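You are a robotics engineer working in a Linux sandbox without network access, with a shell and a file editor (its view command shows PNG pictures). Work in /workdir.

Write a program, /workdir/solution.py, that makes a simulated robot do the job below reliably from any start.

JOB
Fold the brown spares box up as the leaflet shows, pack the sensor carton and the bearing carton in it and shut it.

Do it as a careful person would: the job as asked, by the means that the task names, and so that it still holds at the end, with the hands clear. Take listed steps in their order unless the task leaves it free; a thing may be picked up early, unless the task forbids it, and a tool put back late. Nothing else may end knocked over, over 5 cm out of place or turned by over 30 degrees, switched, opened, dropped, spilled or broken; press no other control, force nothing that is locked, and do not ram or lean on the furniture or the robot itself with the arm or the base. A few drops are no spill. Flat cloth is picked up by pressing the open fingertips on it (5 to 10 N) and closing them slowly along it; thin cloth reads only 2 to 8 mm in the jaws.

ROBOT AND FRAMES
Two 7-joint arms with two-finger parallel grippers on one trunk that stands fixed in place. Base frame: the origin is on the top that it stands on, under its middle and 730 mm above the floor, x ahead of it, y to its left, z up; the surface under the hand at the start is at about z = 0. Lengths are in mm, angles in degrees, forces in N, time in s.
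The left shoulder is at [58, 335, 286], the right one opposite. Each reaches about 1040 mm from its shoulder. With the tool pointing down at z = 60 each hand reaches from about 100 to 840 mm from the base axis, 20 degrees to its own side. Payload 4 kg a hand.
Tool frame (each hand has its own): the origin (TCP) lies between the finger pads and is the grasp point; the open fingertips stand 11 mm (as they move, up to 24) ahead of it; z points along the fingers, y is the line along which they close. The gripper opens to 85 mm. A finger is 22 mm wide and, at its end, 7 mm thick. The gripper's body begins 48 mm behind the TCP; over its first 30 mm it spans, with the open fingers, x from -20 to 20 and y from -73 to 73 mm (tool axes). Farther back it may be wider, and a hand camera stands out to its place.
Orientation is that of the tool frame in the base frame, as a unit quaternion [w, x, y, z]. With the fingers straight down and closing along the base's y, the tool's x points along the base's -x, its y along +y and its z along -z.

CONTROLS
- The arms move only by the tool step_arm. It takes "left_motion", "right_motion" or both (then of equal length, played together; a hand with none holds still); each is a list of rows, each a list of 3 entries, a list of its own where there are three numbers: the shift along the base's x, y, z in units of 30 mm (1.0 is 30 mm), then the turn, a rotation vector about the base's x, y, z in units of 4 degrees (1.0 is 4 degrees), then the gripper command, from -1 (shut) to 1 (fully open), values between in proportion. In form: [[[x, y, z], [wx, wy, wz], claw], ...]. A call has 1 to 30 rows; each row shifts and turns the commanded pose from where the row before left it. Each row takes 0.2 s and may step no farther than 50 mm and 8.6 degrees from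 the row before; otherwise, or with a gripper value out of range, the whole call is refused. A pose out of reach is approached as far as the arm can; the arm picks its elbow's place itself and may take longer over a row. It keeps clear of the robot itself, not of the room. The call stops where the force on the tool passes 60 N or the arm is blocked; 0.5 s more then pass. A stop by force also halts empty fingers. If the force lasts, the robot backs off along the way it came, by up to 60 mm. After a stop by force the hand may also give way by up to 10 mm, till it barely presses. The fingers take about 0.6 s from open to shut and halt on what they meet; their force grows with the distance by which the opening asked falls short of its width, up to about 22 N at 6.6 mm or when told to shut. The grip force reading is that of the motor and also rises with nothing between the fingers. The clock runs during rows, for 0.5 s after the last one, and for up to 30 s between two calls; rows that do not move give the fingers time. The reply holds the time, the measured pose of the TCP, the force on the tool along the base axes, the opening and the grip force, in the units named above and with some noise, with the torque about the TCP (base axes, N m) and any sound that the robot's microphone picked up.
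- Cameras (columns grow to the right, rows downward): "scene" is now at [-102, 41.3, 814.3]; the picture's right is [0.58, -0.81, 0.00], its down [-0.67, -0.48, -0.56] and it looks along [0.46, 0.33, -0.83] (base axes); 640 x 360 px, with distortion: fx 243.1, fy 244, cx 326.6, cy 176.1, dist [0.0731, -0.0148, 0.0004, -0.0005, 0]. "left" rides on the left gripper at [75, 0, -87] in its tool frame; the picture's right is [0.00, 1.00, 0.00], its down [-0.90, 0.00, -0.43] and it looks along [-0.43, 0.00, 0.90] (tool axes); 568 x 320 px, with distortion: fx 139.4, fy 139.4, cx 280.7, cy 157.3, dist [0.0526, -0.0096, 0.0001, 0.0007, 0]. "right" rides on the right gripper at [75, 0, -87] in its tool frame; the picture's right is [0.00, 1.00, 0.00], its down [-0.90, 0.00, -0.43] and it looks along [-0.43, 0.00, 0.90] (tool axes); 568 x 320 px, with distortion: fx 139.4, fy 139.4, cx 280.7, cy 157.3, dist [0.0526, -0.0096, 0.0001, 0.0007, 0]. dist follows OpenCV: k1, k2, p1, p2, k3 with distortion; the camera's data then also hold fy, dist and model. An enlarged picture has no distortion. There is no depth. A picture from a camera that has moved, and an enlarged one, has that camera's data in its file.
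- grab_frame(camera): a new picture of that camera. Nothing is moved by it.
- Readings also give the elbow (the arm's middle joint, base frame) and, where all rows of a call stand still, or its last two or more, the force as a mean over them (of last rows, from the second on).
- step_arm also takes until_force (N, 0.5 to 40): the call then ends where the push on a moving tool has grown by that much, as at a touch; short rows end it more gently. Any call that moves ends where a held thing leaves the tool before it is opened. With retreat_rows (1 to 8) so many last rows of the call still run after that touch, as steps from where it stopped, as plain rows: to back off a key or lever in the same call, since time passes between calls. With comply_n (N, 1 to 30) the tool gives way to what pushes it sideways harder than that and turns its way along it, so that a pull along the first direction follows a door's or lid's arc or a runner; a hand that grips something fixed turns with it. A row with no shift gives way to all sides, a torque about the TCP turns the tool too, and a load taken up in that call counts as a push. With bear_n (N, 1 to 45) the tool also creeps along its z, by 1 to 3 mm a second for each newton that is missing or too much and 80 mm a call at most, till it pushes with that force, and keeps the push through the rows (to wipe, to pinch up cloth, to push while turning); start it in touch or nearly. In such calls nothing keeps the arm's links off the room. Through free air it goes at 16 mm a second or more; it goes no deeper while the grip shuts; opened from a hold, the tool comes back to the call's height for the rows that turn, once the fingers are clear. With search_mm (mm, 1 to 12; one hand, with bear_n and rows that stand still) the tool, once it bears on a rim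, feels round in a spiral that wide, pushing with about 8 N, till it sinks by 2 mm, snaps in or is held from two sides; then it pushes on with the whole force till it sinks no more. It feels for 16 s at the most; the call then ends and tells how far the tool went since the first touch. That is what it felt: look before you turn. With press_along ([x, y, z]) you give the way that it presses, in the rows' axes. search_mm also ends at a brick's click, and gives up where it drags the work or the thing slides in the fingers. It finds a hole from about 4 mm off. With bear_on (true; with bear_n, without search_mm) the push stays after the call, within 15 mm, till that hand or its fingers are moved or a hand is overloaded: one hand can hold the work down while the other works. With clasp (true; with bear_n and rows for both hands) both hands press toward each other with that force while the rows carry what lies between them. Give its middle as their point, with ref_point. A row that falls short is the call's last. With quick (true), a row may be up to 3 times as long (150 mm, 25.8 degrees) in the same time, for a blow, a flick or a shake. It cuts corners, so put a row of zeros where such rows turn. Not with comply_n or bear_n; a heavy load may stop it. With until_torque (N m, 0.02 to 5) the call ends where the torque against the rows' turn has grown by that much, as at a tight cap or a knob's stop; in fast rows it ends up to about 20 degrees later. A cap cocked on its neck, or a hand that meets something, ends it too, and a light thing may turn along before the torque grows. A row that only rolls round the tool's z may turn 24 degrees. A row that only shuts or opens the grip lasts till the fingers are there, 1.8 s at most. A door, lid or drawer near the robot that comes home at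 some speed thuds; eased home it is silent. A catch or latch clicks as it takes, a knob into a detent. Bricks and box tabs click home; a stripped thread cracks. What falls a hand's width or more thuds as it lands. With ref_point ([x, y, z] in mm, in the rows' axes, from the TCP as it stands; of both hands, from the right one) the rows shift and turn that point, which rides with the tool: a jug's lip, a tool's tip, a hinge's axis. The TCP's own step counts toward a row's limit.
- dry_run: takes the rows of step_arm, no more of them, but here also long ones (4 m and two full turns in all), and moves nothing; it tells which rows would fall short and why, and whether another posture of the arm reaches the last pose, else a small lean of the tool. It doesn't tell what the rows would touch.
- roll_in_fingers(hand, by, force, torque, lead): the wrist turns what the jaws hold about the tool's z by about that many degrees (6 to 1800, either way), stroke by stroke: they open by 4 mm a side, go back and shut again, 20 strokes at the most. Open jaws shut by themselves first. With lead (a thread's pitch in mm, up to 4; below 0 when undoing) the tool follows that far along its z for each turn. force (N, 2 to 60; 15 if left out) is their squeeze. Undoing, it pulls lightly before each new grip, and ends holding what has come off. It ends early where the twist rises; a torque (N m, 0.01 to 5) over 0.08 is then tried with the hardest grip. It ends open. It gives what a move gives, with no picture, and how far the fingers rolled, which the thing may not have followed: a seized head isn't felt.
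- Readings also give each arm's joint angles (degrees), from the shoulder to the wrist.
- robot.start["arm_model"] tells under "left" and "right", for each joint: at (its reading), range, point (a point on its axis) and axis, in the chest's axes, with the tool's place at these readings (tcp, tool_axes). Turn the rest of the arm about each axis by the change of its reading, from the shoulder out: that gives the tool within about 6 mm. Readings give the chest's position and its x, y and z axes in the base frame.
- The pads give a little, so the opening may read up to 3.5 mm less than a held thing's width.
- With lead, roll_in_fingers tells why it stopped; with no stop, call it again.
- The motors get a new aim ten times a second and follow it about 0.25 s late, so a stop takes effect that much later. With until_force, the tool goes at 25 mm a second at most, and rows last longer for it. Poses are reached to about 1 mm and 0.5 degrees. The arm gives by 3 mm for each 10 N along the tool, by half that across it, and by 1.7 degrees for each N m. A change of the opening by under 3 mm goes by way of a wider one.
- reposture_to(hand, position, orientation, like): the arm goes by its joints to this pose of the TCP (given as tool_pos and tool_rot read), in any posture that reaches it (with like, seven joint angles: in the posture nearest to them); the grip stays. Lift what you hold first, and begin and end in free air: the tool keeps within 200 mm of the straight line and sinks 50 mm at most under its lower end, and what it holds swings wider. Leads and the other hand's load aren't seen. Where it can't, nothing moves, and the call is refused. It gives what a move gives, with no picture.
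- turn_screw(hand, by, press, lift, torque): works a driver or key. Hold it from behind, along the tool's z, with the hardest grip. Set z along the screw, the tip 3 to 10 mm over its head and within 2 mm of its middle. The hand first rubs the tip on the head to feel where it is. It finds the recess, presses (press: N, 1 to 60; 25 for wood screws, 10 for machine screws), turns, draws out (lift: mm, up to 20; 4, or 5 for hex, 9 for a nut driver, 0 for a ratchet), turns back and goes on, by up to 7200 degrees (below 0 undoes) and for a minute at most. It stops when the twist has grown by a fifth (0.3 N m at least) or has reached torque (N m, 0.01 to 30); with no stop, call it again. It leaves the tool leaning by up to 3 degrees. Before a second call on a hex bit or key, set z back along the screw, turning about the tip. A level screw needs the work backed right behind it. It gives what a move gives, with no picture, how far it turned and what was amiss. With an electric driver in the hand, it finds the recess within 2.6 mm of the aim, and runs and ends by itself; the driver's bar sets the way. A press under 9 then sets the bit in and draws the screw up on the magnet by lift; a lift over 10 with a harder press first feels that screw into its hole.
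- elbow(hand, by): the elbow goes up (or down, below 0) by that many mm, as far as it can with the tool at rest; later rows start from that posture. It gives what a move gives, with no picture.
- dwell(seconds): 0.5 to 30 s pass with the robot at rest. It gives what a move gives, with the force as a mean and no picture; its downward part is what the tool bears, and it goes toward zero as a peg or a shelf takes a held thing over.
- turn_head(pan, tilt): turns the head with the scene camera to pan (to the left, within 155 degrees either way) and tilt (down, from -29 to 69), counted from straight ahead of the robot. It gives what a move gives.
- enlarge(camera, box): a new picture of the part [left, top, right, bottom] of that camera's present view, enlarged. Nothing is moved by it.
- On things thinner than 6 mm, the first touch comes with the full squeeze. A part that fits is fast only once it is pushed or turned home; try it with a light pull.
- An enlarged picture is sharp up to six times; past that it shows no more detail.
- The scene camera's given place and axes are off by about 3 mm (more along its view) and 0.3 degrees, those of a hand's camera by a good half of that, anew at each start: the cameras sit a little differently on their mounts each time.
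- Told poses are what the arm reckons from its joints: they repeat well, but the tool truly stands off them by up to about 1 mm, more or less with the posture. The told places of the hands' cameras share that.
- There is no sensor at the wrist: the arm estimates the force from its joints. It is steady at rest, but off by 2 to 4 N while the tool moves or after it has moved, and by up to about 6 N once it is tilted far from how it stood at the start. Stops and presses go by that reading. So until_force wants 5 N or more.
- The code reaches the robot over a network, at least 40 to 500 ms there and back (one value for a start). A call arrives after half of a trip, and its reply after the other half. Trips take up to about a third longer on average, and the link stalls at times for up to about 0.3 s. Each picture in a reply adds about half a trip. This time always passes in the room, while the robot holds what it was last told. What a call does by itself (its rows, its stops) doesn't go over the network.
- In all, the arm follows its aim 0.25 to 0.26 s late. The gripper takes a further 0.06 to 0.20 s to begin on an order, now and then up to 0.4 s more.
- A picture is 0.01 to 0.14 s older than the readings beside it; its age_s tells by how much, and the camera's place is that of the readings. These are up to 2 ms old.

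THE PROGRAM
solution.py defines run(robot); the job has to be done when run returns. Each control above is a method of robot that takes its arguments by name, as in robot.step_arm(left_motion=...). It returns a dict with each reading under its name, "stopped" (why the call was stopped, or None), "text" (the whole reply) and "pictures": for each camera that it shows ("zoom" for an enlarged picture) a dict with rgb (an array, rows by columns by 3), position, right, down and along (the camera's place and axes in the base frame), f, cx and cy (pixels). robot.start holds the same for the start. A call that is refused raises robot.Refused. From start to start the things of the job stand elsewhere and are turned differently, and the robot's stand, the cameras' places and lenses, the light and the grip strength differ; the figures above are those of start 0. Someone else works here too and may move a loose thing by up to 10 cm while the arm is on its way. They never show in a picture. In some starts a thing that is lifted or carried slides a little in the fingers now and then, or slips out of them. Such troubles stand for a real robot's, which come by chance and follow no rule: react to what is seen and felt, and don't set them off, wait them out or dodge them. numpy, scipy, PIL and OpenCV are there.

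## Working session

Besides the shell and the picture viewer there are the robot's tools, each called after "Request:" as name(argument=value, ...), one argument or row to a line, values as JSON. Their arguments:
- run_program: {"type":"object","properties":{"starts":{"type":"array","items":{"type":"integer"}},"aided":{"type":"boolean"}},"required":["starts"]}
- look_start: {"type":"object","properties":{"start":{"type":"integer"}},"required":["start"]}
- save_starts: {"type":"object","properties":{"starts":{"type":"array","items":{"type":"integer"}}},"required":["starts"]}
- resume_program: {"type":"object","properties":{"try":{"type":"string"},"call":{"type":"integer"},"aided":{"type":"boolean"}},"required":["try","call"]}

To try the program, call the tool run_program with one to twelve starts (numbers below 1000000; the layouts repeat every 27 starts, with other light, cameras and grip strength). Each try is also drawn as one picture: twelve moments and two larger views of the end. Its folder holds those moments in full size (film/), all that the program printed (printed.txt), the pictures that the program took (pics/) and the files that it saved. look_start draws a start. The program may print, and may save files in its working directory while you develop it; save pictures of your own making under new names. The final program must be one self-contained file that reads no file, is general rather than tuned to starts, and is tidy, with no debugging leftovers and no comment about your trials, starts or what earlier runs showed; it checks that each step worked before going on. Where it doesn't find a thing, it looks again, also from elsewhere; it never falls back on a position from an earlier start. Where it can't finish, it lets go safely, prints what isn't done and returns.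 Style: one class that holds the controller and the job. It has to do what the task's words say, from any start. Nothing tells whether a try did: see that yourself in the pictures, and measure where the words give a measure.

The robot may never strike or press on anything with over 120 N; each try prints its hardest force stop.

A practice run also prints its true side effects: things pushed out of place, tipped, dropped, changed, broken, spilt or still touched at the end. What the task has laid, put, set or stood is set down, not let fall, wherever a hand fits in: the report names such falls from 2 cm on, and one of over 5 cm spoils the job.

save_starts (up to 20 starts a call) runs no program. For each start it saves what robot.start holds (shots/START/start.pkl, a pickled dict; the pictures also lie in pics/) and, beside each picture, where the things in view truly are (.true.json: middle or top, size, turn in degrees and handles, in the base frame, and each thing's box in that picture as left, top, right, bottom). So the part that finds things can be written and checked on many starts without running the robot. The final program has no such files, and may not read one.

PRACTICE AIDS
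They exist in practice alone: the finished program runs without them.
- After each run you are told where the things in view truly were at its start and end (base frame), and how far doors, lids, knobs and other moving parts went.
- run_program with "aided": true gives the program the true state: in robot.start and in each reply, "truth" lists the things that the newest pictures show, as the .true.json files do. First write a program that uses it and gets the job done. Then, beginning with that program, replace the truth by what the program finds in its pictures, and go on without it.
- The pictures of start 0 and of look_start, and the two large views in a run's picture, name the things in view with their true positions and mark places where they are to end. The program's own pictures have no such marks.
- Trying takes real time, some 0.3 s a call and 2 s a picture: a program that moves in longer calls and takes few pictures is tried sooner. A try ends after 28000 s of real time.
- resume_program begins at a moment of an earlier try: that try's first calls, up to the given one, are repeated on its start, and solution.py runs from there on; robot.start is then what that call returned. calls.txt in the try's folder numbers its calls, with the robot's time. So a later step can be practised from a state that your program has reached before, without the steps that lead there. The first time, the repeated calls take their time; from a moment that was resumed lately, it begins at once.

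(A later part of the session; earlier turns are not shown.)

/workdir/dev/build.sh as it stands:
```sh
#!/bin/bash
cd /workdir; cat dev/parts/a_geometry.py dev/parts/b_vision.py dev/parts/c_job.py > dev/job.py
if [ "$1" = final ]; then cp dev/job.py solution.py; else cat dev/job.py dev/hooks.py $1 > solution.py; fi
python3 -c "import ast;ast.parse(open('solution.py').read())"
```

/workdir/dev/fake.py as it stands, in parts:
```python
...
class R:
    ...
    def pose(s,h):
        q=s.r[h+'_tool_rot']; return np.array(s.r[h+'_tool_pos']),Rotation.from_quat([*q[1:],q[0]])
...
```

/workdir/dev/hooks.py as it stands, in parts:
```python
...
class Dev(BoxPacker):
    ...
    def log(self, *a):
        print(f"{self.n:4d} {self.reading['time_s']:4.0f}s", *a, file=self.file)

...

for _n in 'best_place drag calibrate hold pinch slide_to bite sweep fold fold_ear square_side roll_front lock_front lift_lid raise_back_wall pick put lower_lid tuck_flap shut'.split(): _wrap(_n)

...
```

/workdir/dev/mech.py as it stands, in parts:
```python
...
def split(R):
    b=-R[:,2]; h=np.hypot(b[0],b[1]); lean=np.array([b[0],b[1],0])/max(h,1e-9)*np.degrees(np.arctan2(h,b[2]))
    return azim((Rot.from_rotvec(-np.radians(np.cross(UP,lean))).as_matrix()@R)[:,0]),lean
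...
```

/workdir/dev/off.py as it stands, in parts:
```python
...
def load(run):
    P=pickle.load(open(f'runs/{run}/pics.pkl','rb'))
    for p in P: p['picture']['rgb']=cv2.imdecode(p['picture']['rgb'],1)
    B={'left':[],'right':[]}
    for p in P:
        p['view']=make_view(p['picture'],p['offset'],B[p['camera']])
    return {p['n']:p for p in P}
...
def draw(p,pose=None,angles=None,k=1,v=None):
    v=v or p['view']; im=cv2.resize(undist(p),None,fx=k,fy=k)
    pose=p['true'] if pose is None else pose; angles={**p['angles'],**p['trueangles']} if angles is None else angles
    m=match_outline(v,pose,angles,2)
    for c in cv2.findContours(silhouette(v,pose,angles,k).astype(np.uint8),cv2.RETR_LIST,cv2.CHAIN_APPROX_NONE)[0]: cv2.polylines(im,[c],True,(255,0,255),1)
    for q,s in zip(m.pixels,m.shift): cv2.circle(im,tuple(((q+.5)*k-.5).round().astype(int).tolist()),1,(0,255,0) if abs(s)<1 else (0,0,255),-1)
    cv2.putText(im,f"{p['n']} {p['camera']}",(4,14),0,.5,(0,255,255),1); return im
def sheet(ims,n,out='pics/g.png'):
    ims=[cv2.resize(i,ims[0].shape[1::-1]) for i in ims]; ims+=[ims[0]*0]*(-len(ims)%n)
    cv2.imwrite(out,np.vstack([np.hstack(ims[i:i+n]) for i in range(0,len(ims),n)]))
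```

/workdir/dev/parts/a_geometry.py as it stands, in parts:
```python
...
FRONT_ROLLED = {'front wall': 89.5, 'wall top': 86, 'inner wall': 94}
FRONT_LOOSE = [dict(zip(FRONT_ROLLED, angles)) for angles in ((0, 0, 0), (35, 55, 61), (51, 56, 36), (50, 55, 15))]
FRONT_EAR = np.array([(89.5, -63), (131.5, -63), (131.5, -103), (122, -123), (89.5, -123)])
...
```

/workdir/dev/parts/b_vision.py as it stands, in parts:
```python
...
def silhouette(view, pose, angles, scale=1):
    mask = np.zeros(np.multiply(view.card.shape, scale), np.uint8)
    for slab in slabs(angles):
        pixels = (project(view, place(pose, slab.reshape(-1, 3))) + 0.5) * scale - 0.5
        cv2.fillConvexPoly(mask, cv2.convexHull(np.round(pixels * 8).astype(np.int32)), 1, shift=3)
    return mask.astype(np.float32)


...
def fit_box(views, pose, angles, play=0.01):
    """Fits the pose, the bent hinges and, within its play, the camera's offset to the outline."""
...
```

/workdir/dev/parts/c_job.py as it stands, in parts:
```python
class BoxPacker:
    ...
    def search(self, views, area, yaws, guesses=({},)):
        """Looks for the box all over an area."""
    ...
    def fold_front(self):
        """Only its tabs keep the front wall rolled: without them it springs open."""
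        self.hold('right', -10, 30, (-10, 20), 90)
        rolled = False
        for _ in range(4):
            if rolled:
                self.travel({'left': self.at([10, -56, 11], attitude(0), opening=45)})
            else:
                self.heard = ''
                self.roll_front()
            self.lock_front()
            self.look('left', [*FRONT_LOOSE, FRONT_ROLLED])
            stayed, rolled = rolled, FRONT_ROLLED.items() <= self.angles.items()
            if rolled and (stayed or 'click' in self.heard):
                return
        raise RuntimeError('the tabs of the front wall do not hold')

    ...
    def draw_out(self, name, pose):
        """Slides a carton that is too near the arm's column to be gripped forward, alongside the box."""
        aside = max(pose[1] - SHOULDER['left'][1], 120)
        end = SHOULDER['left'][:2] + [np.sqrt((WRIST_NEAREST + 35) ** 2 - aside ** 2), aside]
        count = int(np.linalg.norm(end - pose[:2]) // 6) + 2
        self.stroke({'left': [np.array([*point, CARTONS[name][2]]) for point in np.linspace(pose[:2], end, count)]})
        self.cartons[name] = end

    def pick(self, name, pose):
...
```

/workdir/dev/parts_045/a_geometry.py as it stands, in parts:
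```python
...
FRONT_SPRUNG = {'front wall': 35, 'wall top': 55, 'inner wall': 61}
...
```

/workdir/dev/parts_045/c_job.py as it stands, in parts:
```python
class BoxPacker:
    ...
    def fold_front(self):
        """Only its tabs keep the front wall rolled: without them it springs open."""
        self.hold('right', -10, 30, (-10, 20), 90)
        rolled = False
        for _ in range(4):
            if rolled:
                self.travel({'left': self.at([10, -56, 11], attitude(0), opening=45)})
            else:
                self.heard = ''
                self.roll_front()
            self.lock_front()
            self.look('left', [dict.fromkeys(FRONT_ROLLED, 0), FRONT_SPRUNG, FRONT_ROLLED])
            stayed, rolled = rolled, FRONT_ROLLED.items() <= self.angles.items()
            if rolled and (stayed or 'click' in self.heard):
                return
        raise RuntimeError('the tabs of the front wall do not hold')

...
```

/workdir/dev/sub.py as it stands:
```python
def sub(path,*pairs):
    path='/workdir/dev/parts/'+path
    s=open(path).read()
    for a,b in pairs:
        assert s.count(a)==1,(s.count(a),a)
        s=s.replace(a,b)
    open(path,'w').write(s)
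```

```bash
cd /workdir && python3 - <<'E'
exec(open('dev/sub.py').read())
sub('a_geometry.py',
("FRONT_LOOSE = [dict(zip(FRONT_ROLLED, angles)) for angles in ((0, 0, 0), (35, 55, 61), (51, 56, 36), (50, 55, 15))]","FRONT_SPRUNG = {'front wall': 45, 'wall top': 55, 'inner wall': 45}"))
sub('c_job.py',("[*FRONT_LOOSE, FRONT_ROLLED]","[dict.fromkeys(FRONT_ROLLED, 0), FRONT_SPRUNG, FRONT_ROLLED]"))
E
cat > dev/mkresume.py <<'E'
"""mkresume.py RUN CALL 'body' -> dev/x.py with the program's state at that call"""
import sys,pickle,re,numpy as np
run,call,body=sys.argv[1],int(sys.argv[2]),sys.argv[3]
P=[p for p in pickle.load(open(f'/workdir/runs/{run}/pics.pkl','rb')) if p['n']>call] or pickle.load(open(f'/workdir/runs/{run}/pics.pkl','rb'))[-1:]
off={h:next((p['offset'].round(2).tolist() for p in P if p['camera']==h),[0,0,0]) for h in ('left','right')}
edge=re.search(r'table edge ([\d.]+)',open(f'/workdir/runs/{run}/log.txt').read())[1]
open('/workdir/dev/x.py','w').write(f'''

def RESUME(s):
    s.n = {call}; s.box = np.array({P[0]['box'].round(2).tolist()}); s.angles = { {k:float(v) for k,v in P[0]['angles'].items()} }; s.table_edge = {edge}
    s.camera_offset = {{h: np.array(o, float) for h, o in {off}.items()}}; s.room = np.full((141, 226), 100, np.float32)
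'''+''.join('    '+l+'\n' for l in body.strip().split('\n')))
E
sed -i 's/best_place drag/best_place is_shut draw_out drag/' dev/hooks.py
python3 dev/mkresume.py 046_start37 373 "
s.cartons['bearing carton']=np.array([140,392.,0])
s.pack('bearing carton')
s.look('left',height=220); s.lower_lid()
s.go('right', s.astride(50), s.astride(40, 12), step=3, twist=2); s.shift('right', [0, 60, 130], step=15); s.wait(3)
s.is_shut(); s.shut()
" && dev/build.sh dev/x.py && tail -12 solution.py | cut -c1-150
```

```text
        job.log('offsets', job.camera_offset); print('END', job.reading['time_s'], job.state())
        pickle.dump(job.pics, open('pics.pkl', 'wb'))


def RESUME(s):
    s.n = 373; s.box = np.array([383.72, 255.33, 104.04]); s.angles = {'base': 0.0, 'front wall': 89.5, 'wall top': 86.0, 'inner wall': 94.0, 'back wa
    s.camera_offset = {h: np.array(o, float) for h, o in {'left': [1.42, 0.17, 1.04], 'right': [0, 0, 0]}.items()}; s.room = np.full((141, 226), 100, 
    s.cartons['bearing carton']=np.array([140,392.,0])
    s.pack('bearing carton')
    s.look('left',height=220); s.lower_lid()
    s.go('right', s.astride(50), s.astride(40, 12), step=3, twist=2); s.shift('right', [0, 60, 130], step=15); s.wait(3)
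    s.is_shut(); s.shut()
```

Request:
resume_program(
  try="046_start37",
  call=373,
  aided=true,
)

```text
start 37: the program ran to its end; ended at 649 s after 14 calls; force stops 0; side effects: none; picture: runs/047_start37/film.png
truly, at the start (base frame, mm): brown spares box middle [248.0, 264.0, 2.0], turned 63.0 degrees; sensor carton middle [341.0, 461.0, 10.0], turned 177.0 degrees; brown spares box inside top [247.0, 264.0, 3.0], turned 63.0 degrees; bearing carton middle [217.0, 521.0, 10.0], turned -130.0 degrees; brown spares box left front ear middle [279.0, 123.0, 2.0], turned to -0.0 degrees (shut 90.0, open 0.0); brown spares box inner wall middle [376.0, 197.0, 2.0], turned to 0.0 degrees (shut 90.0, open 0.0); brown spares box wall top middle [352.0, 210.0, 2.0], turned to -0.0 degrees (shut 90.0, open 0.0); brown spares box front wall middle [328.0, 222.0, 2.0], turned to -0.0 degrees (shut 90.0, open 0.0); brown spares box left side middle [197.0, 166.0, 2.0], turned to 0.0 degrees (shut 90.0, open 0.0); brown spares box right front ear middle [381.0, 319.0, 2.0], turned to -0.0 degrees (shut 90.0, open 0.0); orange t-shirt middle [265.0, -202.0, 13.0], its own corners (two of the hem, then the upper outer ends) [[434.0, -37.0, 16.0], [442.0, -377.0, 8.0], [223.0, -330.0, 1.0], [125.0, -14.0, 5.0]], the middle of its top edge [162.0, -294.0, 2.0], 55% lying open; brown spares box left back ear middle [118.0, 207.0, 2.0], turned to 0.0 degrees (shut 90.0, open 0.0); brown spares box right side middle [299.0, 361.0, 2.0], turned to 0.0 degrees (shut 90.0, open 0.0); brown spares box back wall middle [168.0, 305.0, 2.0], turned to -0.0 degrees (shut 90.0, open 0.0); blue plug middle [199.0, 685.0, 6.0], turned -90.0 degrees; brown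 spares box right back ear middle [219.0, 402.0, 2.0], turned to 0.0 degrees (shut 90.0, open 0.0)
truly, at the end (base frame, mm): brown spares box middle [384.0, 259.0, 2.0], turned 105.0 degrees; sensor carton middle [409.0, 262.0, 13.0], turned 104.0 degrees; brown spares box inside top [383.0, 258.0, 3.0], turned 105.0 degrees; bearing carton middle [320.0, 453.0, 10.0], turned -133.0 degrees; brown spares box right lid wing middle [239.0, 301.0, 95.0], turned to 101.3 degrees (shut 90.0, open 0.0); brown spares box left lid wing middle [281.0, 148.0, 95.0], turned to 96.2 degrees (shut 90.0, open 0.0); brown spares box right back ear middle [306.0, 300.0, 25.0], turned to 86.9 degrees (shut 90.0, open 0.0); brown spares box right side middle [362.0, 342.0, 25.0], turned to 90.4 degrees (shut 90.0, open 0.0); brown spares box lid flap middle [217.0, 214.0, 146.0], turned to 62.4 degrees (shut 90.0, open 0.0); brown spares box lid middle [249.0, 222.0, 82.0], turned to 4.1 degrees (shut 90.0, open 0.0); brown spares box left side middle [407.0, 175.0, 25.0], turned to 89.5 degrees (shut 90.0, open 0.0); brown spares box left back ear middle [337.0, 183.0, 25.0], turned to 86.0 degrees (shut 90.0, open 0.0); brown spares box back wall middle [304.0, 237.0, 18.0], turned to 45.2 degrees (shut 90.0, open 0.0); brown spares box wall top middle [446.0, 275.0, 49.0], turned to 89.7 degrees (shut 90.0, open 0.0); brown spares box inner wall middle [442.0, 274.0, 25.0], turned to 89.4 degrees (shut 90.0, open 0.0); brown spares box front wall middle [449.0, 276.0, 25.0], turned to 89.4 degrees (shut 90.0, open 0.0)
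truly, parts that move: brown spares box left front ear turns from 90 (shut) to 0 (open) degrees: -0 at the start, -74 to 145.6 on the way, 89.6 at the end; brown spares box inner wall turns from 90 (shut) to 0 (open) degrees: 0 at the start, -1.1 to 109.9 on the way, 89.4 at the end; brown spares box wall top turns from 90 (shut) to 0 (open) degrees: -0 at the start, -0.8 to 98.2 on the way, 89.7 at the end; brown spares box front wall turns from 90 (shut) to 0 (open) degrees: -0 at the start, -0 to 90.7 on the way, 89.4 at the end; brown spares box left side turns from 90 (shut) to 0 (open) degrees: 0 at the start, 0 to 159.4 on the way, 89.5 at the end; brown spares box right front ear turns from 90 (shut) to 0 (open) degrees: -0 at the start, -76.5 to 139.1 on the way, 89.6 at the end; brown spares box left back ear turns from 90 (shut) to 0 (open) degrees: 0 at the start, -74 to 145.4 on the way, 86 at the end; brown spares box right side turns from 90 (shut) to 0 (open) degrees: 0 at the start, 0 to 160.2 on the way, 90.4 at the end
Traceback (most recent call last):
  File "solution.py", line 1243, in run
    (globals().get('RESUME') or Dev.run)(job)
    ~~~~~~~~~~~~~~~~~~~~~~~~~~~~~~~~~~~~^^^^^
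  File "solution.py", line 1255, in RESUME
    s.pack('bearing carton')
    ~~~~~~^^^^^^^^^^^^^^^^^^
  File "solution.py", line 1067, in pack
    pose = self.locate(name)
  File "solution.py", line 1218, in locate
    try: pose = super().locate(name)
                ~~~~~~~~~~~~~~^^^^^^
  File "solution.py", line 1007, in locate
    if near is not None and carton.misfit < 9 and np.linalg.norm((carton.pose - near)[:2]) < 15:
                                                                  ~~~~~~~~~~~~^~~~~~
ValueError: operands could not be broadcast together with shapes (3,) (2,) 

END 649.1 FW=89 WT=90 IW=89 BW=45 LID=4 FLA=62 LS=90 LFE=90 LBE=87 LW=101 RS=90 RFE=90 RBE=86 RW=96 @[384.4 258.6 105.1] t0
```

```bash
cd /workdir && python3 - <<'E'
exec(open('dev/sub.py').read())
sub('c_job.py',("np.linalg.norm((carton.pose - near)[:2]) < 15","np.linalg.norm(carton.pose[:2] - near[:2]) < 15"),
("        self.cartons[name] = end\n","        self.cartons[name] = np.array([*end, pose[2]])\n"))
E
dev/build.sh dev/x.py
```

```text
(no output)
```

Request:
resume_program(
  try="046_start37",
  call=373,
  aided=true,
)

```text
start 37: the program ran to its end; ended at 805 s after 82 calls; force stops 0; side effects: none; picture: runs/048_start37/film.png
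truly, at the start (base frame, mm): brown spares box middle [248.0, 264.0, 2.0], turned 63.0 degrees; sensor carton middle [341.0, 461.0, 10.0], turned 177.0 degrees; brown spares box inside top [247.0, 264.0, 3.0], turned 63.0 degrees; bearing carton middle [217.0, 521.0, 10.0], turned -130.0 degrees; brown spares box left front ear middle [279.0, 123.0, 2.0], turned to -0.0 degrees (shut 90.0, open 0.0); brown spares box inner wall middle [376.0, 197.0, 2.0], turned to 0.0 degrees (shut 90.0, open 0.0); brown spares box wall top middle [352.0, 210.0, 2.0], turned to -0.0 degrees (shut 90.0, open 0.0); brown spares box front wall middle [328.0, 222.0, 2.0], turned to -0.0 degrees (shut 90.0, open 0.0); brown spares box left side middle [197.0, 166.0, 2.0], turned to 0.0 degrees (shut 90.0, open 0.0); brown spares box right front ear middle [381.0, 319.0, 2.0], turned to -0.0 degrees (shut 90.0, open 0.0); orange t-shirt middle [265.0, -202.0, 13.0], its own corners (two of the hem, then the upper outer ends) [[434.0, -37.0, 16.0], [442.0, -377.0, 8.0], [223.0, -330.0, 1.0], [125.0, -14.0, 5.0]], the middle of its top edge [162.0, -294.0, 2.0], 55% lying open; brown spares box left back ear middle [118.0, 207.0, 2.0], turned to 0.0 degrees (shut 90.0, open 0.0); brown spares box right side middle [299.0, 361.0, 2.0], turned to 0.0 degrees (shut 90.0, open 0.0); brown spares box back wall middle [168.0, 305.0, 2.0], turned to -0.0 degrees (shut 90.0, open 0.0); blue plug middle [199.0, 685.0, 6.0], turned -90.0 degrees; brown spares box right back ear middle [219.0, 402.0, 2.0], turned to 0.0 degrees (shut 90.0, open 0.0)
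truly, at the end (base frame, mm): brown spares box middle [398.0, 261.0, 2.0], turned 105.0 degrees; sensor carton middle [423.0, 265.0, 13.0], turned 104.0 degrees; brown spares box inside top [396.0, 261.0, 3.0], turned 105.0 degrees; bearing carton middle [367.0, 250.0, 13.0], turned -76.0 degrees; brown spares box right lid wing middle [373.0, 336.0, 31.0], turned to 100.8 degrees (shut 90.0, open 0.0); brown spares box right side middle [375.0, 345.0, 25.0], turned to 90.4 degrees (shut 90.0, open 0.0); brown spares box right back ear middle [321.0, 303.0, 25.0], turned to 89.4 degrees (shut 90.0, open 0.0); brown spares box lid middle [391.0, 260.0, 48.0], turned to 92.7 degrees (shut 90.0, open 0.0); brown spares box back wall middle [332.0, 244.0, 25.0], turned to 87.3 degrees (shut 90.0, open 0.0); brown spares box wall top middle [459.0, 278.0, 49.0], turned to 89.7 degrees (shut 90.0, open 0.0); brown spares box lid flap middle [451.0, 276.0, 29.0], turned to 86.9 degrees (shut 90.0, open 0.0); brown spares box inner wall middle [455.0, 277.0, 25.0], turned to 89.5 degrees (shut 90.0, open 0.0); brown spares box front wall middle [462.0, 279.0, 25.0], turned to 89.4 degrees (shut 90.0, open 0.0); brown spares box left lid wing middle [414.0, 183.0, 31.0], turned to 96.2 degrees (shut 90.0, open 0.0); brown spares box left side middle [420.0, 178.0, 25.0], turned to 89.4 degrees (shut 90.0, open 0.0); brown spares box left back ear middle [352.0, 187.0, 25.0], turned to 89.4 degrees (shut 90.0, open 0.0)
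truly, parts that move: brown spares box left front ear turns from 90 (shut) to 0 (open) degrees: -0 at the start, -0 to -0 on the way, -0 at the end; brown spares box inner wall turns from 90 (shut) to 0 (open) degrees: 0 at the start, 0 to 89.5 on the way, 89.5 at the end; brown spares box wall top turns from 90 (shut) to 0 (open) degrees: -0 at the start, -0 to 89.7 on the way, 89.7 at the end; brown spares box front wall turns from 90 (shut) to 0 (open) degrees: -0 at the start, -0 to 89.4 on the way, 89.4 at the end; brown spares box left side turns from 90 (shut) to 0 (open) degrees: 0 at the start, 0 to 89.5 on the way, 89.4 at the end; brown spares box right front ear turns from 90 (shut) to 0 (open) degrees: -0 at the start, -0 to -0 on the way, -0 at the end; brown spares box left back ear turns from 90 (shut) to 0 (open) degrees: 0 at the start, 0 to 90.1 on the way, 89.4 at the end; brown spares box right side turns from 90 (shut) to 0 (open) degrees: 0 at the start, 0 to 90.4 on the way, 90.4 at the end
END 805.2 FW=89 WT=90 IW=90 BW=87 LID=93 FLA=87 LS=90 LBE=89 LW=101 RS=89 RBE=89 RW=96 @[397.6 261.4 105.1] t0
```

```bash
cd /workdir && sed 's/FW=[0-9]* WT=[0-9]* IW=[0-9]*//; s/LS=.*@/@/; s/l:F.*|/|/' runs/048_start37/log.txt | tail -16 | cut -c1-170; cat > /tmp/s.py <<'E'
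exec(open('/workdir/dev/off.py').read())
P=load('048_start37'); ims=[]
for n,p in P.items():
    if 'is_shut' in p['stack'] and p['camera']=='left':
        ims.append(draw(p))
        R=[fit_box([p['view']],p['box'],{**p['angles'],**g}) for g in p['guesses']]
        sc=[np.nansum(silhouette(p['view'],r.pose,r.angles)*(p['view'].card-.5)) for r in R]
        print(n,p['trueangles']['back wall'],p['trueangles']['lid'],[(round(r.angles['back wall']),round(r.angles['lid']),round(float(r.share),2),round(float(s-max(sc)))) for r,s in zip(R,sc)])
sheet(ims,2)
E
python3 /tmp/s.py
```

```text
 404  677s    carton bearing carton err [-0.5 -2.4] -0.7 true [354.0, 248.0, 13.0] 0 in box [-2.3 32.1 13. ]
 406  682s    fit left err [-3.2  1.3 -0.9] share 0.94  |  BW=45 LID=4 FLA=62 @[384.4 258.6 105.1] t0
 410  688s    fit right err [-0.9 -1.4 -0.1] share 0.93  |  BW=45 LID=4 FLA=62 @[384.4 258.6 105.1] t0
 418  711s lower_lid -> None |  BW=90 LID=61 FLA=62 @[385.4 258.8 105. ] t0
 423  724s    fit right err [-0.7 -1.9 -0.8] share 0.96 {'BW': 52, 'LID': 45, 'FLA': 60, 'LW': 95, 'RW': 95} |  BW=49 LID=31 FLA=62 @[390.2 260.  105.5] t0
 425  729s    fit left err [-4.   1.7 -0.2] share 0.80 {'BW': 50, 'LID': 25} |  BW=49 LID=31 FLA=62 @[390.2 260.  105.5] t0
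 425  729s is_shut -> False |  BW=49 LID=31 FLA=62 @[390.2 260.  105.5] t0
 427  737s    fit left err [-3.9  1.  -0.4] share 0.99  |  BW=49 LID=31 FLA=62 @[390.2 260.  105.5] t0
 431  743s    fit right err [-0.5 -1.8 -0.3] share 0.98  |  BW=49 LID=31 FLA=62 @[390.2 260.  105.5] t0
 439  768s lower_lid -> None |  BW=90 LID=61 FLA=62 @[391.4 260.4 105.1] t0
 450  794s tuck_flap -> None |  BW=87 LID=93 FLA=87 @[397.6 261.4 105.1] t0
 453  800s    fit right err [-0.9 -2.2 -0.3] share 0.97 {'BW': 88, 'LID': 92, 'FLA': 90, 'LW': 90, 'RW': 90} |  BW=87 LID=93 FLA=87 @[397.6 261.4 105.1] t0
 455  805s    fit left err [-4.   1.7 -0.1] share 1.00 {'BW': 87, 'LID': 80, 'FLA': 60, 'LW': 95, 'RW': 95} |  BW=87 LID=93 FLA=87 @[397.6 261.4 105.1] t0
 455  805s is_shut -> True |  BW=87 LID=93 FLA=87 @[397.6 261.4 105.1] t0
 455  805s shut -> None |  BW=87 LID=93 FLA=87 @[397.6 261.4 105.1] t0
 455  805s offsets {'left': array([1.4, 0.2, 1. ]), 'right': array([0., 0., 0.])}
425 49.2 31.1 [(89, 92, 0.64, -4579), (95, 84, 0.51, -4982), (85, 71, 0.25, -6184), (74, 62, 0.46, -6942), (57, 54, 0.54, -4138), (45, 39, 0.72, -263), (48, 32, 0.8, 0), (48, 0, 0.6, -1792)]
455 87.3 92.7 [(88, 92, 1.0, -2), (88, 91, 1.0, 0), (88, 70, 0.67, -1559), (88, 62, 0.7, -2109), (64, 55, 0.51, -3110), (51, 44, 0.48, -4953), (50, 27, 0.51, -5220), (45, 0, 0.62, -3729)]
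```

View /workdir/pics/g.png

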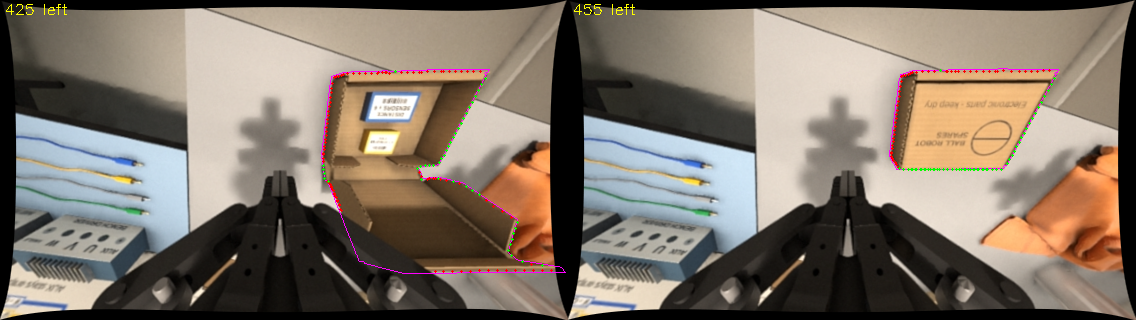

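```bash
cd /workdir && dev/build.sh
```

```text
(no output)
```

Request:
run_program(
  starts=[57,43,44,47,48,49,50,51,52,53],
  aided=true,
)

```text
start 57: the program ran to its end; ended at 824 s after 379 calls; force stops 0; side effects: none; picture: runs/049_start57/film.png
truly, at the start (base frame, mm): brown spares box middle [284.0, 398.0, 2.0], turned 126.0 degrees; sensor carton middle [299.0, 611.0, 10.0], turned -108.0 degrees; brown spares box inside top [282.0, 397.0, 3.0], turned 126.0 degrees; bearing carton middle [203.0, 598.0, 10.0], turned 17.0 degrees; blue plug middle [199.0, 785.0, 6.0], turned -90.0 degrees; grey plug middle [109.0, 782.0, 6.0], turned 90.0 degrees; yellow plug middle [154.0, 795.0, 6.0], turned -90.0 degrees; green plug middle [64.0, 791.0, 6.0], turned -90.0 degrees; brown spares box right front ear middle [294.0, 541.0, 2.0], turned to -0.0 degrees (shut 90.0, open 0.0); brown spares box right side middle [219.0, 487.0, 2.0], turned to 0.0 degrees (shut 90.0, open 0.0); orange t-shirt middle [265.0, -102.0, 13.0], its own corners (two of the hem, then the upper outer ends) [[434.0, 63.0, 16.0], [442.0, -277.0, 8.0], [223.0, -230.0, 1.0], [125.0, 86.0, 5.0]], the middle of its top edge [162.0, -194.0, 2.0], 55% lying open; brown spares box right back ear middle [147.0, 434.0, 2.0], turned to 0.0 degrees (shut 90.0, open 0.0); brown spares box front wall middle [357.0, 451.0, 2.0], turned to -0.0 degrees (shut 90.0, open 0.0); brown spares box wall top middle [379.0, 466.0, 2.0], turned to -0.0 degrees (shut 90.0, open 0.0); brown spares box inner wall middle [400.0, 482.0, 2.0], turned to 0.0 degrees (shut 90.0, open 0.0); brown spares box left back ear middle [276.0, 256.0, 2.0], turned to 0.0 degrees (shut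 90.0, open 0.0)
truly, at the end (base frame, mm): brown spares box middle [390.0, 257.0, 2.0], turned 105.0 degrees; sensor carton middle [410.0, 262.0, 13.0], turned -75.0 degrees; brown spares box inside top [388.0, 257.0, 3.0], turned 105.0 degrees; bearing carton middle [361.0, 249.0, 13.0], turned -75.0 degrees; brown spares box right lid wing middle [364.0, 332.0, 30.0], turned to 101.0 degrees (shut 90.0, open 0.0); brown spares box right side middle [367.0, 341.0, 25.0], turned to 90.0 degrees (shut 90.0, open 0.0); brown spares box right back ear middle [313.0, 298.0, 25.0], turned to 89.4 degrees (shut 90.0, open 0.0); brown spares box lid middle [383.0, 255.0, 47.0], turned to 94.1 degrees (shut 90.0, open 0.0); brown spares box back wall middle [325.0, 239.0, 25.0], turned to 87.5 degrees (shut 90.0, open 0.0); brown spares box wall top middle [451.0, 274.0, 49.0], turned to 88.6 degrees (shut 90.0, open 0.0); brown spares box lid flap middle [443.0, 272.0, 26.0], turned to 85.6 degrees (shut 90.0, open 0.0); brown spares box inner wall middle [447.0, 273.0, 26.0], turned to 90.5 degrees (shut 90.0, open 0.0); brown spares box front wall middle [454.0, 275.0, 25.0], turned to 89.4 degrees (shut 90.0, open 0.0); brown spares box left lid wing middle [407.0, 179.0, 29.0], turned to 96.3 degrees (shut 90.0, open 0.0); brown spares box left side middle [413.0, 174.0, 25.0], turned to 89.5 degrees (shut 90.0, open 0.0); brown spares box left back ear middle [345.0, 182.0, 25.0], turned to 89.4 degrees (shut 90.0, open 0.0)
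truly, parts that move: brown spares box right front ear turns from 90 (shut) to 0 (open) degrees: -0 at the start, -75 to 144 on the way, 89.6 at the end; brown spares box right side turns from 90 (shut) to 0 (open) degrees: 0 at the start, 0 to 159.7 on the way, 90 at the end; brown spares box right back ear turns from 90 (shut) to 0 (open) degrees: 0 at the start, -75 to 150.4 on the way, 89.4 at the end; brown spares box front wall turns from 90 (shut) to 0 (open) degrees: -0 at the start, -0.1 to 90.6 on the way, 89.4 at the end; brown spares box wall top turns from 90 (shut) to 0 (open) degrees: -0 at the start, -1.1 to 98.6 on the way, 88.6 at the end; brown spares box inner wall turns from 90 (shut) to 0 (open) degrees: 0 at the start, -1 to 108.8 on the way, 90.5 at the end; brown spares box left back ear turns from 90 (shut) to 0 (open) degrees: 0 at the start, -73.3 to 141.3 on the way, 89.4 at the end; brown spares box left lid wing turns from 90 (shut) to 0 (open) degrees: 0 at the start, 0 to 172 on the way, 96.3 at the end
The box is folded, packed and shut.
END 822.9 FW=89 WT=89 IW=90 BW=88 LID=94 FLA=86 LS=90 LFE=90 LBE=89 LW=101 RS=90 RFE=90 RBE=89 RW=96 @[390.  257.2 105.5] t0

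start 43: the program ran to its end; ended at 668 s after 331 calls; force stops 0; side effects: none; picture: runs/049_start43/film.png
truly, at the start (base frame, mm): brown spares box middle [274.0, 430.0, 2.0], turned 97.0 degrees; sensor carton middle [383.0, 605.0, 10.0], turned 125.0 degrees; brown spares box inside top [273.0, 430.0, 3.0], turned 97.0 degrees; bearing carton middle [154.0, 602.0, 10.0], turned -9.0 degrees; green plug middle [64.0, 791.0, 6.0], turned -90.0 degrees; grey plug middle [109.0, 782.0, 6.0], turned 90.0 degrees; yellow plug middle [154.0, 795.0, 6.0], turned -90.0 degrees; blue plug middle [199.0, 785.0, 6.0], turned -90.0 degrees; orange t-shirt middle [265.0, -102.0, 13.0], its own corners (two of the hem, then the upper outer ends) [[434.0, 63.0, 16.0], [442.0, -277.0, 8.0], [223.0, -230.0, 1.0], [125.0, 86.0, 5.0]], the middle of its top edge [162.0, -194.0, 2.0], 55% lying open; wiring chart middle [-194.0, 985.0, 133.0], turned 90.0 degrees; brown spares box right back ear middle [173.0, 529.0, 2.0], turned to 0.0 degrees (shut 90.0, open 0.0); brown spares box right lid wing middle [86.0, 509.0, 2.0], turned to 0.0 degrees (shut 90.0, open 0.0); brown spares box left front ear middle [379.0, 332.0, 2.0], turned to -0.0 degrees (shut 90.0, open 0.0); brown spares box left side middle [287.0, 321.0, 2.0], turned to 0.0 degrees (shut 90.0, open 0.0); brown spares box right side middle [262.0, 540.0, 2.0], turned to 0.0 degrees (shut 90.0, open 0.0); brown spares box left back ear middle [198.0, 311.0, 2.0], turned to 0.0 degrees (shut 90.0, open 0.0)
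truly, at the end (base frame, mm): brown spares box middle [387.0, 256.0, 2.0], turned 106.0 degrees; sensor carton middle [409.0, 263.0, 13.0], turned 105.0 degrees; brown spares box inside top [385.0, 255.0, 3.0], turned 106.0 degrees; bearing carton middle [359.0, 249.0, 13.0], turned -74.0 degrees; brown spares box right lid wing middle [360.0, 330.0, 31.0], turned to 101.1 degrees (shut 90.0, open 0.0); brown spares box right side middle [362.0, 339.0, 25.0], turned to 90.0 degrees (shut 90.0, open 0.0); brown spares box right back ear middle [309.0, 295.0, 25.0], turned to 89.4 degrees (shut 90.0, open 0.0); brown spares box lid middle [380.0, 254.0, 48.0], turned to 92.9 degrees (shut 90.0, open 0.0); brown spares box back wall middle [322.0, 236.0, 25.0], turned to 87.4 degrees (shut 90.0, open 0.0); brown spares box wall top middle [448.0, 273.0, 49.0], turned to 88.0 degrees (shut 90.0, open 0.0); brown spares box lid flap middle [440.0, 271.0, 29.0], turned to 86.7 degrees (shut 90.0, open 0.0); brown spares box inner wall middle [444.0, 272.0, 26.0], turned to 91.1 degrees (shut 90.0, open 0.0); brown spares box front wall middle [451.0, 274.0, 25.0], turned to 89.4 degrees (shut 90.0, open 0.0); brown spares box left lid wing middle [405.0, 178.0, 31.0], turned to 96.5 degrees (shut 90.0, open 0.0); brown spares box left side middle [411.0, 172.0, 25.0], turned to 89.2 degrees (shut 90.0, open 0.0); brown spares box left back ear middle [343.0, 180.0, 25.0], turned to 89.4 degrees (shut 90.0, open 0.0)
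truly, parts that move: brown spares box right back ear turns from 90 (shut) to 0 (open) degrees: 0 at the start, -75.2 to 150 on the way, 89.4 at the end; brown spares box right lid wing turns from 90 (shut) to 0 (open) degrees: 0 at the start, 0 to 172 on the way, 101.1 at the end; brown spares box left front ear turns from 90 (shut) to 0 (open) degrees: -0 at the start, -73.1 to 145.4 on the way, 89.6 at the end; brown spares box left side turns from 90 (shut) to 0 (open) degrees: 0 at the start, -0.1 to 159.1 on the way, 89.2 at the end; brown spares box right side turns from 90 (shut) to 0 (open) degrees: 0 at the start, 0 to 159.8 on the way, 90 at the end; brown spares box left back ear turns from 90 (shut) to 0 (open) degrees: 0 at the start, -73.1 to 143.7 on the way, 89.4 at the end; brown spares box front wall turns from 90 (shut) to 0 (open) degrees: -0 at the start, -0.1 to 90.6 on the way, 89.4 at the end; brown spares box right front ear turns from 90 (shut) to 0 (open) degrees: -0 at the start, -75.3 to 146.3 on the way, 89.6 at the end
The box is folded, packed and shut.
END 667.5 FW=89 WT=88 IW=91 BW=87 LID=93 FLA=87 LS=90 LFE=90 LBE=89 LW=101 RS=89 RFE=90 RBE=89 RW=96 @[386.6 255.8 106.3] t0

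start 44: the program ran to its end; ended at 810 s after 367 calls; force stops 0; side effects: none; picture: runs/049_start44/film.png
truly, at the start (base frame, mm): brown spares box middle [236.0, 316.0, 2.0], turned 129.0 degrees; sensor carton middle [392.0, 507.0, 10.0], turned 113.0 degrees; brown spares box inside top [235.0, 315.0, 3.0], turned 129.0 degrees; bearing carton middle [184.0, 515.0, 10.0], turned 55.0 degrees; green plug middle [64.0, 691.0, 6.0], turned -90.0 degrees; grey plug middle [109.0, 682.0, 6.0], turned 90.0 degrees; yellow plug middle [154.0, 695.0, 6.0], turned -90.0 degrees; blue plug middle [199.0, 685.0, 6.0], turned -90.0 degrees; wiring chart middle [-195.0, 885.0, 133.0], turned 90.0 degrees; brown spares box left back ear middle [235.0, 174.0, 2.0], turned to 0.0 degrees (shut 90.0, open 0.0); brown spares box left side middle [305.0, 231.0, 2.0], turned to 0.0 degrees (shut 90.0, open 0.0); brown spares box left lid wing middle [160.0, 127.0, 2.0], turned to 0.0 degrees (shut 90.0, open 0.0); brown spares box left front ear middle [377.0, 289.0, 2.0], turned to -0.0 degrees (shut 90.0, open 0.0); brown spares box back wall middle [166.0, 259.0, 2.0], turned to -0.0 degrees (shut 90.0, open 0.0); orange t-shirt middle [265.0, -202.0, 13.0], its own corners (two of the hem, then the upper outer ends) [[434.0, -37.0, 16.0], [442.0, -377.0, 8.0], [223.0, -330.0, 1.0], [125.0, -14.0, 5.0]], the middle of its top edge [162.0, -294.0, 2.0], 55% lying open
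truly, at the end (base frame, mm): brown spares box middle [391.0, 257.0, 2.0], turned 105.0 degrees; sensor carton middle [413.0, 264.0, 13.0], turned 105.0 degrees; brown spares box inside top [390.0, 256.0, 3.0], turned 105.0 degrees; bearing carton middle [365.0, 251.0, 13.0], turned 105.0 degrees; brown spares box right lid wing middle [366.0, 331.0, 31.0], turned to 101.2 degrees (shut 90.0, open 0.0); brown spares box right side middle [368.0, 340.0, 25.0], turned to 90.1 degrees (shut 90.0, open 0.0); brown spares box right back ear middle [314.0, 297.0, 25.0], turned to 89.4 degrees (shut 90.0, open 0.0); brown spares box lid middle [384.0, 255.0, 48.0], turned to 93.2 degrees (shut 90.0, open 0.0); brown spares box back wall middle [326.0, 239.0, 25.0], turned to 87.5 degrees (shut 90.0, open 0.0); brown spares box wall top middle [452.0, 273.0, 49.0], turned to 87.3 degrees (shut 90.0, open 0.0); brown spares box lid flap middle [444.0, 271.0, 28.0], turned to 86.5 degrees (shut 90.0, open 0.0); brown spares box inner wall middle [449.0, 272.0, 26.0], turned to 91.8 degrees (shut 90.0, open 0.0); brown spares box front wall middle [456.0, 274.0, 25.0], turned to 89.4 degrees (shut 90.0, open 0.0); brown spares box left lid wing middle [408.0, 178.0, 30.0], turned to 97.1 degrees (shut 90.0, open 0.0); brown spares box left side middle [414.0, 173.0, 25.0], turned to 89.3 degrees (shut 90.0, open 0.0); brown spares box left back ear middle [346.0, 182.0, 25.0], turned to 89.4 degrees (shut 90.0, open 0.0)
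truly, parts that move: brown spares box left back ear turns from 90 (shut) to 0 (open) degrees: 0 at the start, -74.4 to 139.6 on the way, 89.4 at the end; brown spares box left side turns from 90 (shut) to 0 (open) degrees: 0 at the start, 0 to 159.5 on the way, 89.3 at the end; brown spares box left lid wing turns from 90 (shut) to 0 (open) degrees: 0 at the start, 0 to 172 on the way, 97.1 at the end; brown spares box left front ear turns from 90 (shut) to 0 (open) degrees: -0 at the start, -74.4 to 147.6 on the way, 89.6 at the end; brown spares box back wall turns from 90 (shut) to 0 (open) degrees: -0 at the start, -0.2 to 90.6 on the way, 87.5 at the end; brown spares box inner wall turns from 90 (shut) to 0 (open) degrees: 0 at the start, -1.3 to 108.7 on the way, 91.8 at the end; brown spares box right front ear turns from 90 (shut) to 0 (open) degrees: -0 at the start, -75 to 145.9 on the way, 89.6 at the end; brown spares box wall top turns from 90 (shut) to 0 (open) degrees: -0 at the start, -1.1 to 98.6 on the way, 87.3 at the end
The box is folded, packed and shut.
END 809.1 FW=89 WT=87 IW=92 BW=88 LID=93 FLA=86 LS=90 LFE=90 LBE=89 LW=101 RS=89 RFE=90 RBE=89 RW=97 @[391.  256.6 105.3] t0

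start 47: the program ran to its end; ended at 709 s after 351 calls; force stops 0; side effects: none; picture: runs/049_start47/film.png
truly, at the start (base frame, mm): brown spares box middle [287.0, 287.0, 2.0], turned 97.0 degrees; sensor carton middle [373.0, 516.0, 10.0], turned -104.0 degrees; brown spares box inside top [285.0, 287.0, 3.0], turned 97.0 degrees; bearing carton middle [244.0, 548.0, 10.0], turned 176.0 degrees; brown spares box left front ear middle [392.0, 189.0, 2.0], turned to -0.0 degrees (shut 90.0, open 0.0); brown spares box right front ear middle [365.0, 408.0, 2.0], turned to -0.0 degrees (shut 90.0, open 0.0); brown spares box left side middle [300.0, 178.0, 2.0], turned to 0.0 degrees (shut 90.0, open 0.0); brown spares box inner wall middle [429.0, 305.0, 2.0], turned to 0.0 degrees (shut 90.0, open 0.0); brown spares box wall top middle [403.0, 301.0, 2.0], turned to -0.0 degrees (shut 90.0, open 0.0); brown spares box right side middle [273.0, 396.0, 2.0], turned to 0.0 degrees (shut 90.0, open 0.0); brown spares box front wall middle [377.0, 298.0, 2.0], turned to -0.0 degrees (shut 90.0, open 0.0); brown spares box left back ear middle [211.0, 167.0, 2.0], turned to 0.0 degrees (shut 90.0, open 0.0); yellow plug middle [154.0, 695.0, 6.0], turned -90.0 degrees; brown spares box right back ear middle [184.0, 385.0, 2.0], turned to 0.0 degrees (shut 90.0, open 0.0); brown spares box back wall middle [197.0, 276.0, 2.0], turned to -0.0 degrees (shut 90.0, open 0.0); grey plug middle [109.0, 682.0, 6.0], turned 90.0 degrees
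truly, at the end (base frame, mm): brown spares box middle [391.0, 259.0, 2.0], turned 105.0 degrees; sensor carton middle [413.0, 262.0, 13.0], turned -76.0 degrees; brown spares box inside top [389.0, 258.0, 3.0], turned 105.0 degrees; bearing carton middle [365.0, 249.0, 13.0], turned 105.0 degrees; brown spares box right lid wing middle [366.0, 333.0, 31.0], turned to 101.2 degrees (shut 90.0, open 0.0); brown spares box right side middle [368.0, 342.0, 25.0], turned to 90.7 degrees (shut 90.0, open 0.0); brown spares box right back ear middle [314.0, 300.0, 25.0], turned to 89.4 degrees (shut 90.0, open 0.0); brown spares box lid middle [384.0, 257.0, 48.0], turned to 93.3 degrees (shut 90.0, open 0.0); brown spares box back wall middle [326.0, 241.0, 25.0], turned to 87.4 degrees (shut 90.0, open 0.0); brown spares box wall top middle [452.0, 275.0, 49.0], turned to 87.7 degrees (shut 90.0, open 0.0); brown spares box lid flap middle [444.0, 273.0, 28.0], turned to 86.4 degrees (shut 90.0, open 0.0); brown spares box inner wall middle [448.0, 274.0, 26.0], turned to 91.4 degrees (shut 90.0, open 0.0); brown spares box front wall middle [455.0, 276.0, 25.0], turned to 89.4 degrees (shut 90.0, open 0.0); brown spares box left lid wing middle [408.0, 180.0, 30.0], turned to 96.7 degrees (shut 90.0, open 0.0); brown spares box left side middle [414.0, 175.0, 25.0], turned to 89.3 degrees (shut 90.0, open 0.0); brown spares box left back ear middle [345.0, 184.0, 25.0], turned to 89.4 degrees (shut 90.0, open 0.0)
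truly, parts that move: brown spares box left front ear turns from 90 (shut) to 0 (open) degrees: -0 at the start, -74.7 to 146.7 on the way, 89.6 at the end; brown spares box right front ear turns from 90 (shut) to 0 (open) degrees: -0 at the start, -75.2 to 137.4 on the way, 89.6 at the end; brown spares box left side turns from 90 (shut) to 0 (open) degrees: 0 at the start, 0 to 159.6 on the way, 89.3 at the end; brown spares box inner wall turns from 90 (shut) to 0 (open) degrees: 0 at the start, -0.5 to 109.3 on the way, 91.4 at the end; brown spares box wall top turns from 90 (shut) to 0 (open) degrees: -0 at the start, -0.6 to 98.5 on the way, 87.7 at the end; brown spares box right side turns from 90 (shut) to 0 (open) degrees: 0 at the start, 0 to 159.8 on the way, 90.7 at the end; brown spares box front wall turns from 90 (shut) to 0 (open) degrees: -0 at the start, -0.1 to 90.8 on the way, 89.4 at the end; brown spares box left back ear turns from 90 (shut) to 0 (open) degrees: 0 at the start, -74.6 to 144 on the way, 89.4 at the end
The box is folded, packed and shut.
END 708.7 FW=89 WT=88 IW=91 BW=87 LID=93 FLA=86 LS=91 LFE=90 LBE=89 LW=101 RS=89 RFE=90 RBE=89 RW=97 @[391.  258.6 105.3] t0

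start 48: the program ran to its end; ended at 690 s after 360 calls; force stops 0; side effects: none; picture: runs/049_start48/film.png
truly, at the start (base frame, mm): brown spares box middle [313.0, 411.0, 2.0], turned 90.0 degrees; sensor carton middle [125.0, 610.0, 10.0], turned 38.0 degrees; brown spares box inside top [312.0, 411.0, 3.0], turned 90.0 degrees; bearing carton middle [258.0, 617.0, 10.0], turned -88.0 degrees; green plug middle [64.0, 791.0, 6.0], turned -90.0 degrees; grey plug middle [109.0, 782.0, 6.0], turned 90.0 degrees; yellow plug middle [154.0, 795.0, 6.0], turned -90.0 degrees; blue plug middle [199.0, 785.0, 6.0], turned -90.0 degrees; orange t-shirt middle [265.0, -102.0, 13.0], its own corners (two of the hem, then the upper outer ends) [[434.0, 63.0, 16.0], [442.0, -277.0, 8.0], [223.0, -230.0, 1.0], [125.0, 86.0, 5.0]], the middle of its top edge [162.0, -194.0, 2.0], 55% lying open; wiring chart middle [-194.0, 985.0, 133.0], turned 90.0 degrees; brown spares box left front ear middle [405.0, 301.0, 2.0], turned to -0.0 degrees (shut 90.0, open 0.0); brown spares box left side middle [313.0, 301.0, 2.0], turned to 0.0 degrees (shut 90.0, open 0.0); brown spares box right lid wing middle [135.0, 511.0, 2.0], turned to 0.0 degrees (shut 90.0, open 0.0); brown spares box left back ear middle [223.0, 301.0, 2.0], turned to 0.0 degrees (shut 90.0, open 0.0); brown spares box right back ear middle [224.0, 521.0, 2.0], turned to 0.0 degrees (shut 90.0, open 0.0)
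truly, at the end (base frame, mm): brown spares box middle [388.0, 258.0, 2.0], turned 107.0 degrees; sensor carton middle [411.0, 262.0, 13.0], turned -74.0 degrees; brown spares box inside top [387.0, 257.0, 3.0], turned 107.0 degrees; bearing carton middle [362.0, 249.0, 13.0], turned -74.0 degrees; brown spares box right lid wing middle [362.0, 332.0, 30.0], turned to 100.8 degrees (shut 90.0, open 0.0); brown spares box right side middle [364.0, 341.0, 25.0], turned to 89.9 degrees (shut 90.0, open 0.0); brown spares box right back ear middle [310.0, 297.0, 25.0], turned to 89.4 degrees (shut 90.0, open 0.0); brown spares box lid middle [382.0, 256.0, 47.0], turned to 93.6 degrees (shut 90.0, open 0.0); brown spares box back wall middle [324.0, 238.0, 25.0], turned to 87.4 degrees (shut 90.0, open 0.0); brown spares box wall top middle [449.0, 276.0, 49.0], turned to 90.5 degrees (shut 90.0, open 0.0); brown spares box lid flap middle [441.0, 273.0, 27.0], turned to 86.1 degrees (shut 90.0, open 0.0); brown spares box inner wall middle [446.0, 275.0, 25.0], turned to 88.6 degrees (shut 90.0, open 0.0); brown spares box front wall middle [453.0, 277.0, 25.0], turned to 89.4 degrees (shut 90.0, open 0.0); brown spares box left lid wing middle [407.0, 180.0, 30.0], turned to 97.0 degrees (shut 90.0, open 0.0); brown spares box left side middle [413.0, 175.0, 25.0], turned to 89.4 degrees (shut 90.0, open 0.0); brown spares box left back ear middle [345.0, 182.0, 25.0], turned to 89.4 degrees (shut 90.0, open 0.0)
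truly, parts that move: brown spares box left front ear turns from 90 (shut) to 0 (open) degrees: -0 at the start, -73.1 to 144.6 on the way, 89.6 at the end; brown spares box left side turns from 90 (shut) to 0 (open) degrees: 0 at the start, -0.1 to 159.1 on the way, 89.4 at the end; brown spares box right lid wing turns from 90 (shut) to 0 (open) degrees: 0 at the start, 0 to 172 on the way, 100.8 at the end; brown spares box left back ear turns from 90 (shut) to 0 (open) degrees: 0 at the start, -73 to 142.6 on the way, 89.4 at the end; brown spares box right back ear turns from 90 (shut) to 0 (open) degrees: 0 at the start, -75.9 to 148.4 on the way, 89.4 at the end; brown spares box right side turns from 90 (shut) to 0 (open) degrees: 0 at the start, 0 to 160 on the way, 89.9 at the end; brown spares box right front ear turns from 90 (shut) to 0 (open) degrees: -0 at the start, -76 to 142.7 on the way, 89.6 at the end; brown spares box front wall turns from 90 (shut) to 0 (open) degrees: -0 at the start, -0.1 to 90.6 on the way, 89.4 at the end
The box is folded, packed and shut.
END 690.1 FW=89 WT=90 IW=89 BW=87 LID=94 FLA=86 LS=90 LFE=90 LBE=89 LW=101 RS=89 RFE=90 RBE=89 RW=97 @[388.4 258.  106.6] t0

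start 49: the program ran to its end; ended at 733 s after 326 calls; force stops 0; side effects: none; picture: runs/049_start49/film.png
truly, at the start (base frame, mm): brown spares box middle [304.0, 346.0, 2.0], turned 98.0 degrees; sensor carton middle [269.0, 534.0, 10.0], turned 25.0 degrees; brown spares box inside top [303.0, 345.0, 3.0], turned 98.0 degrees; bearing carton middle [168.0, 625.0, 10.0], turned -48.0 degrees; green plug middle [114.0, 741.0, 6.0], turned -90.0 degrees; grey plug middle [159.0, 732.0, 6.0], turned 90.0 degrees; yellow plug middle [204.0, 745.0, 6.0], turned -90.0 degrees; wiring chart middle [-145.0, 935.0, 133.0], turned 90.0 degrees; orange t-shirt middle [315.0, -152.0, 13.0], its own corners (two of the hem, then the upper outer ends) [[484.0, 13.0, 16.0], [492.0, -327.0, 8.0], [273.0, -280.0, 1.0], [175.0, 36.0, 5.0]], the middle of its top edge [212.0, -244.0, 2.0], 55% lying open; blue plug middle [249.0, 735.0, 6.0], turned -90.0 degrees; brown spares box left side middle [319.0, 236.0, 2.0], turned to 0.0 degrees (shut 90.0, open 0.0); brown spares box left front ear middle [410.0, 249.0, 2.0], turned to -0.0 degrees (shut 90.0, open 0.0); brown spares box left back ear middle [230.0, 225.0, 2.0], turned to 0.0 degrees (shut 90.0, open 0.0); brown spares box left lid wing middle [141.0, 224.0, 2.0], turned to 0.0 degrees (shut 90.0, open 0.0); brown spares box front wall middle [394.0, 358.0, 2.0], turned to -0.0 degrees (shut 90.0, open 0.0); brown spares box wall top middle [421.0, 361.0, 2.0], turned to -0.0 degrees (shut 90.0, open 0.0)
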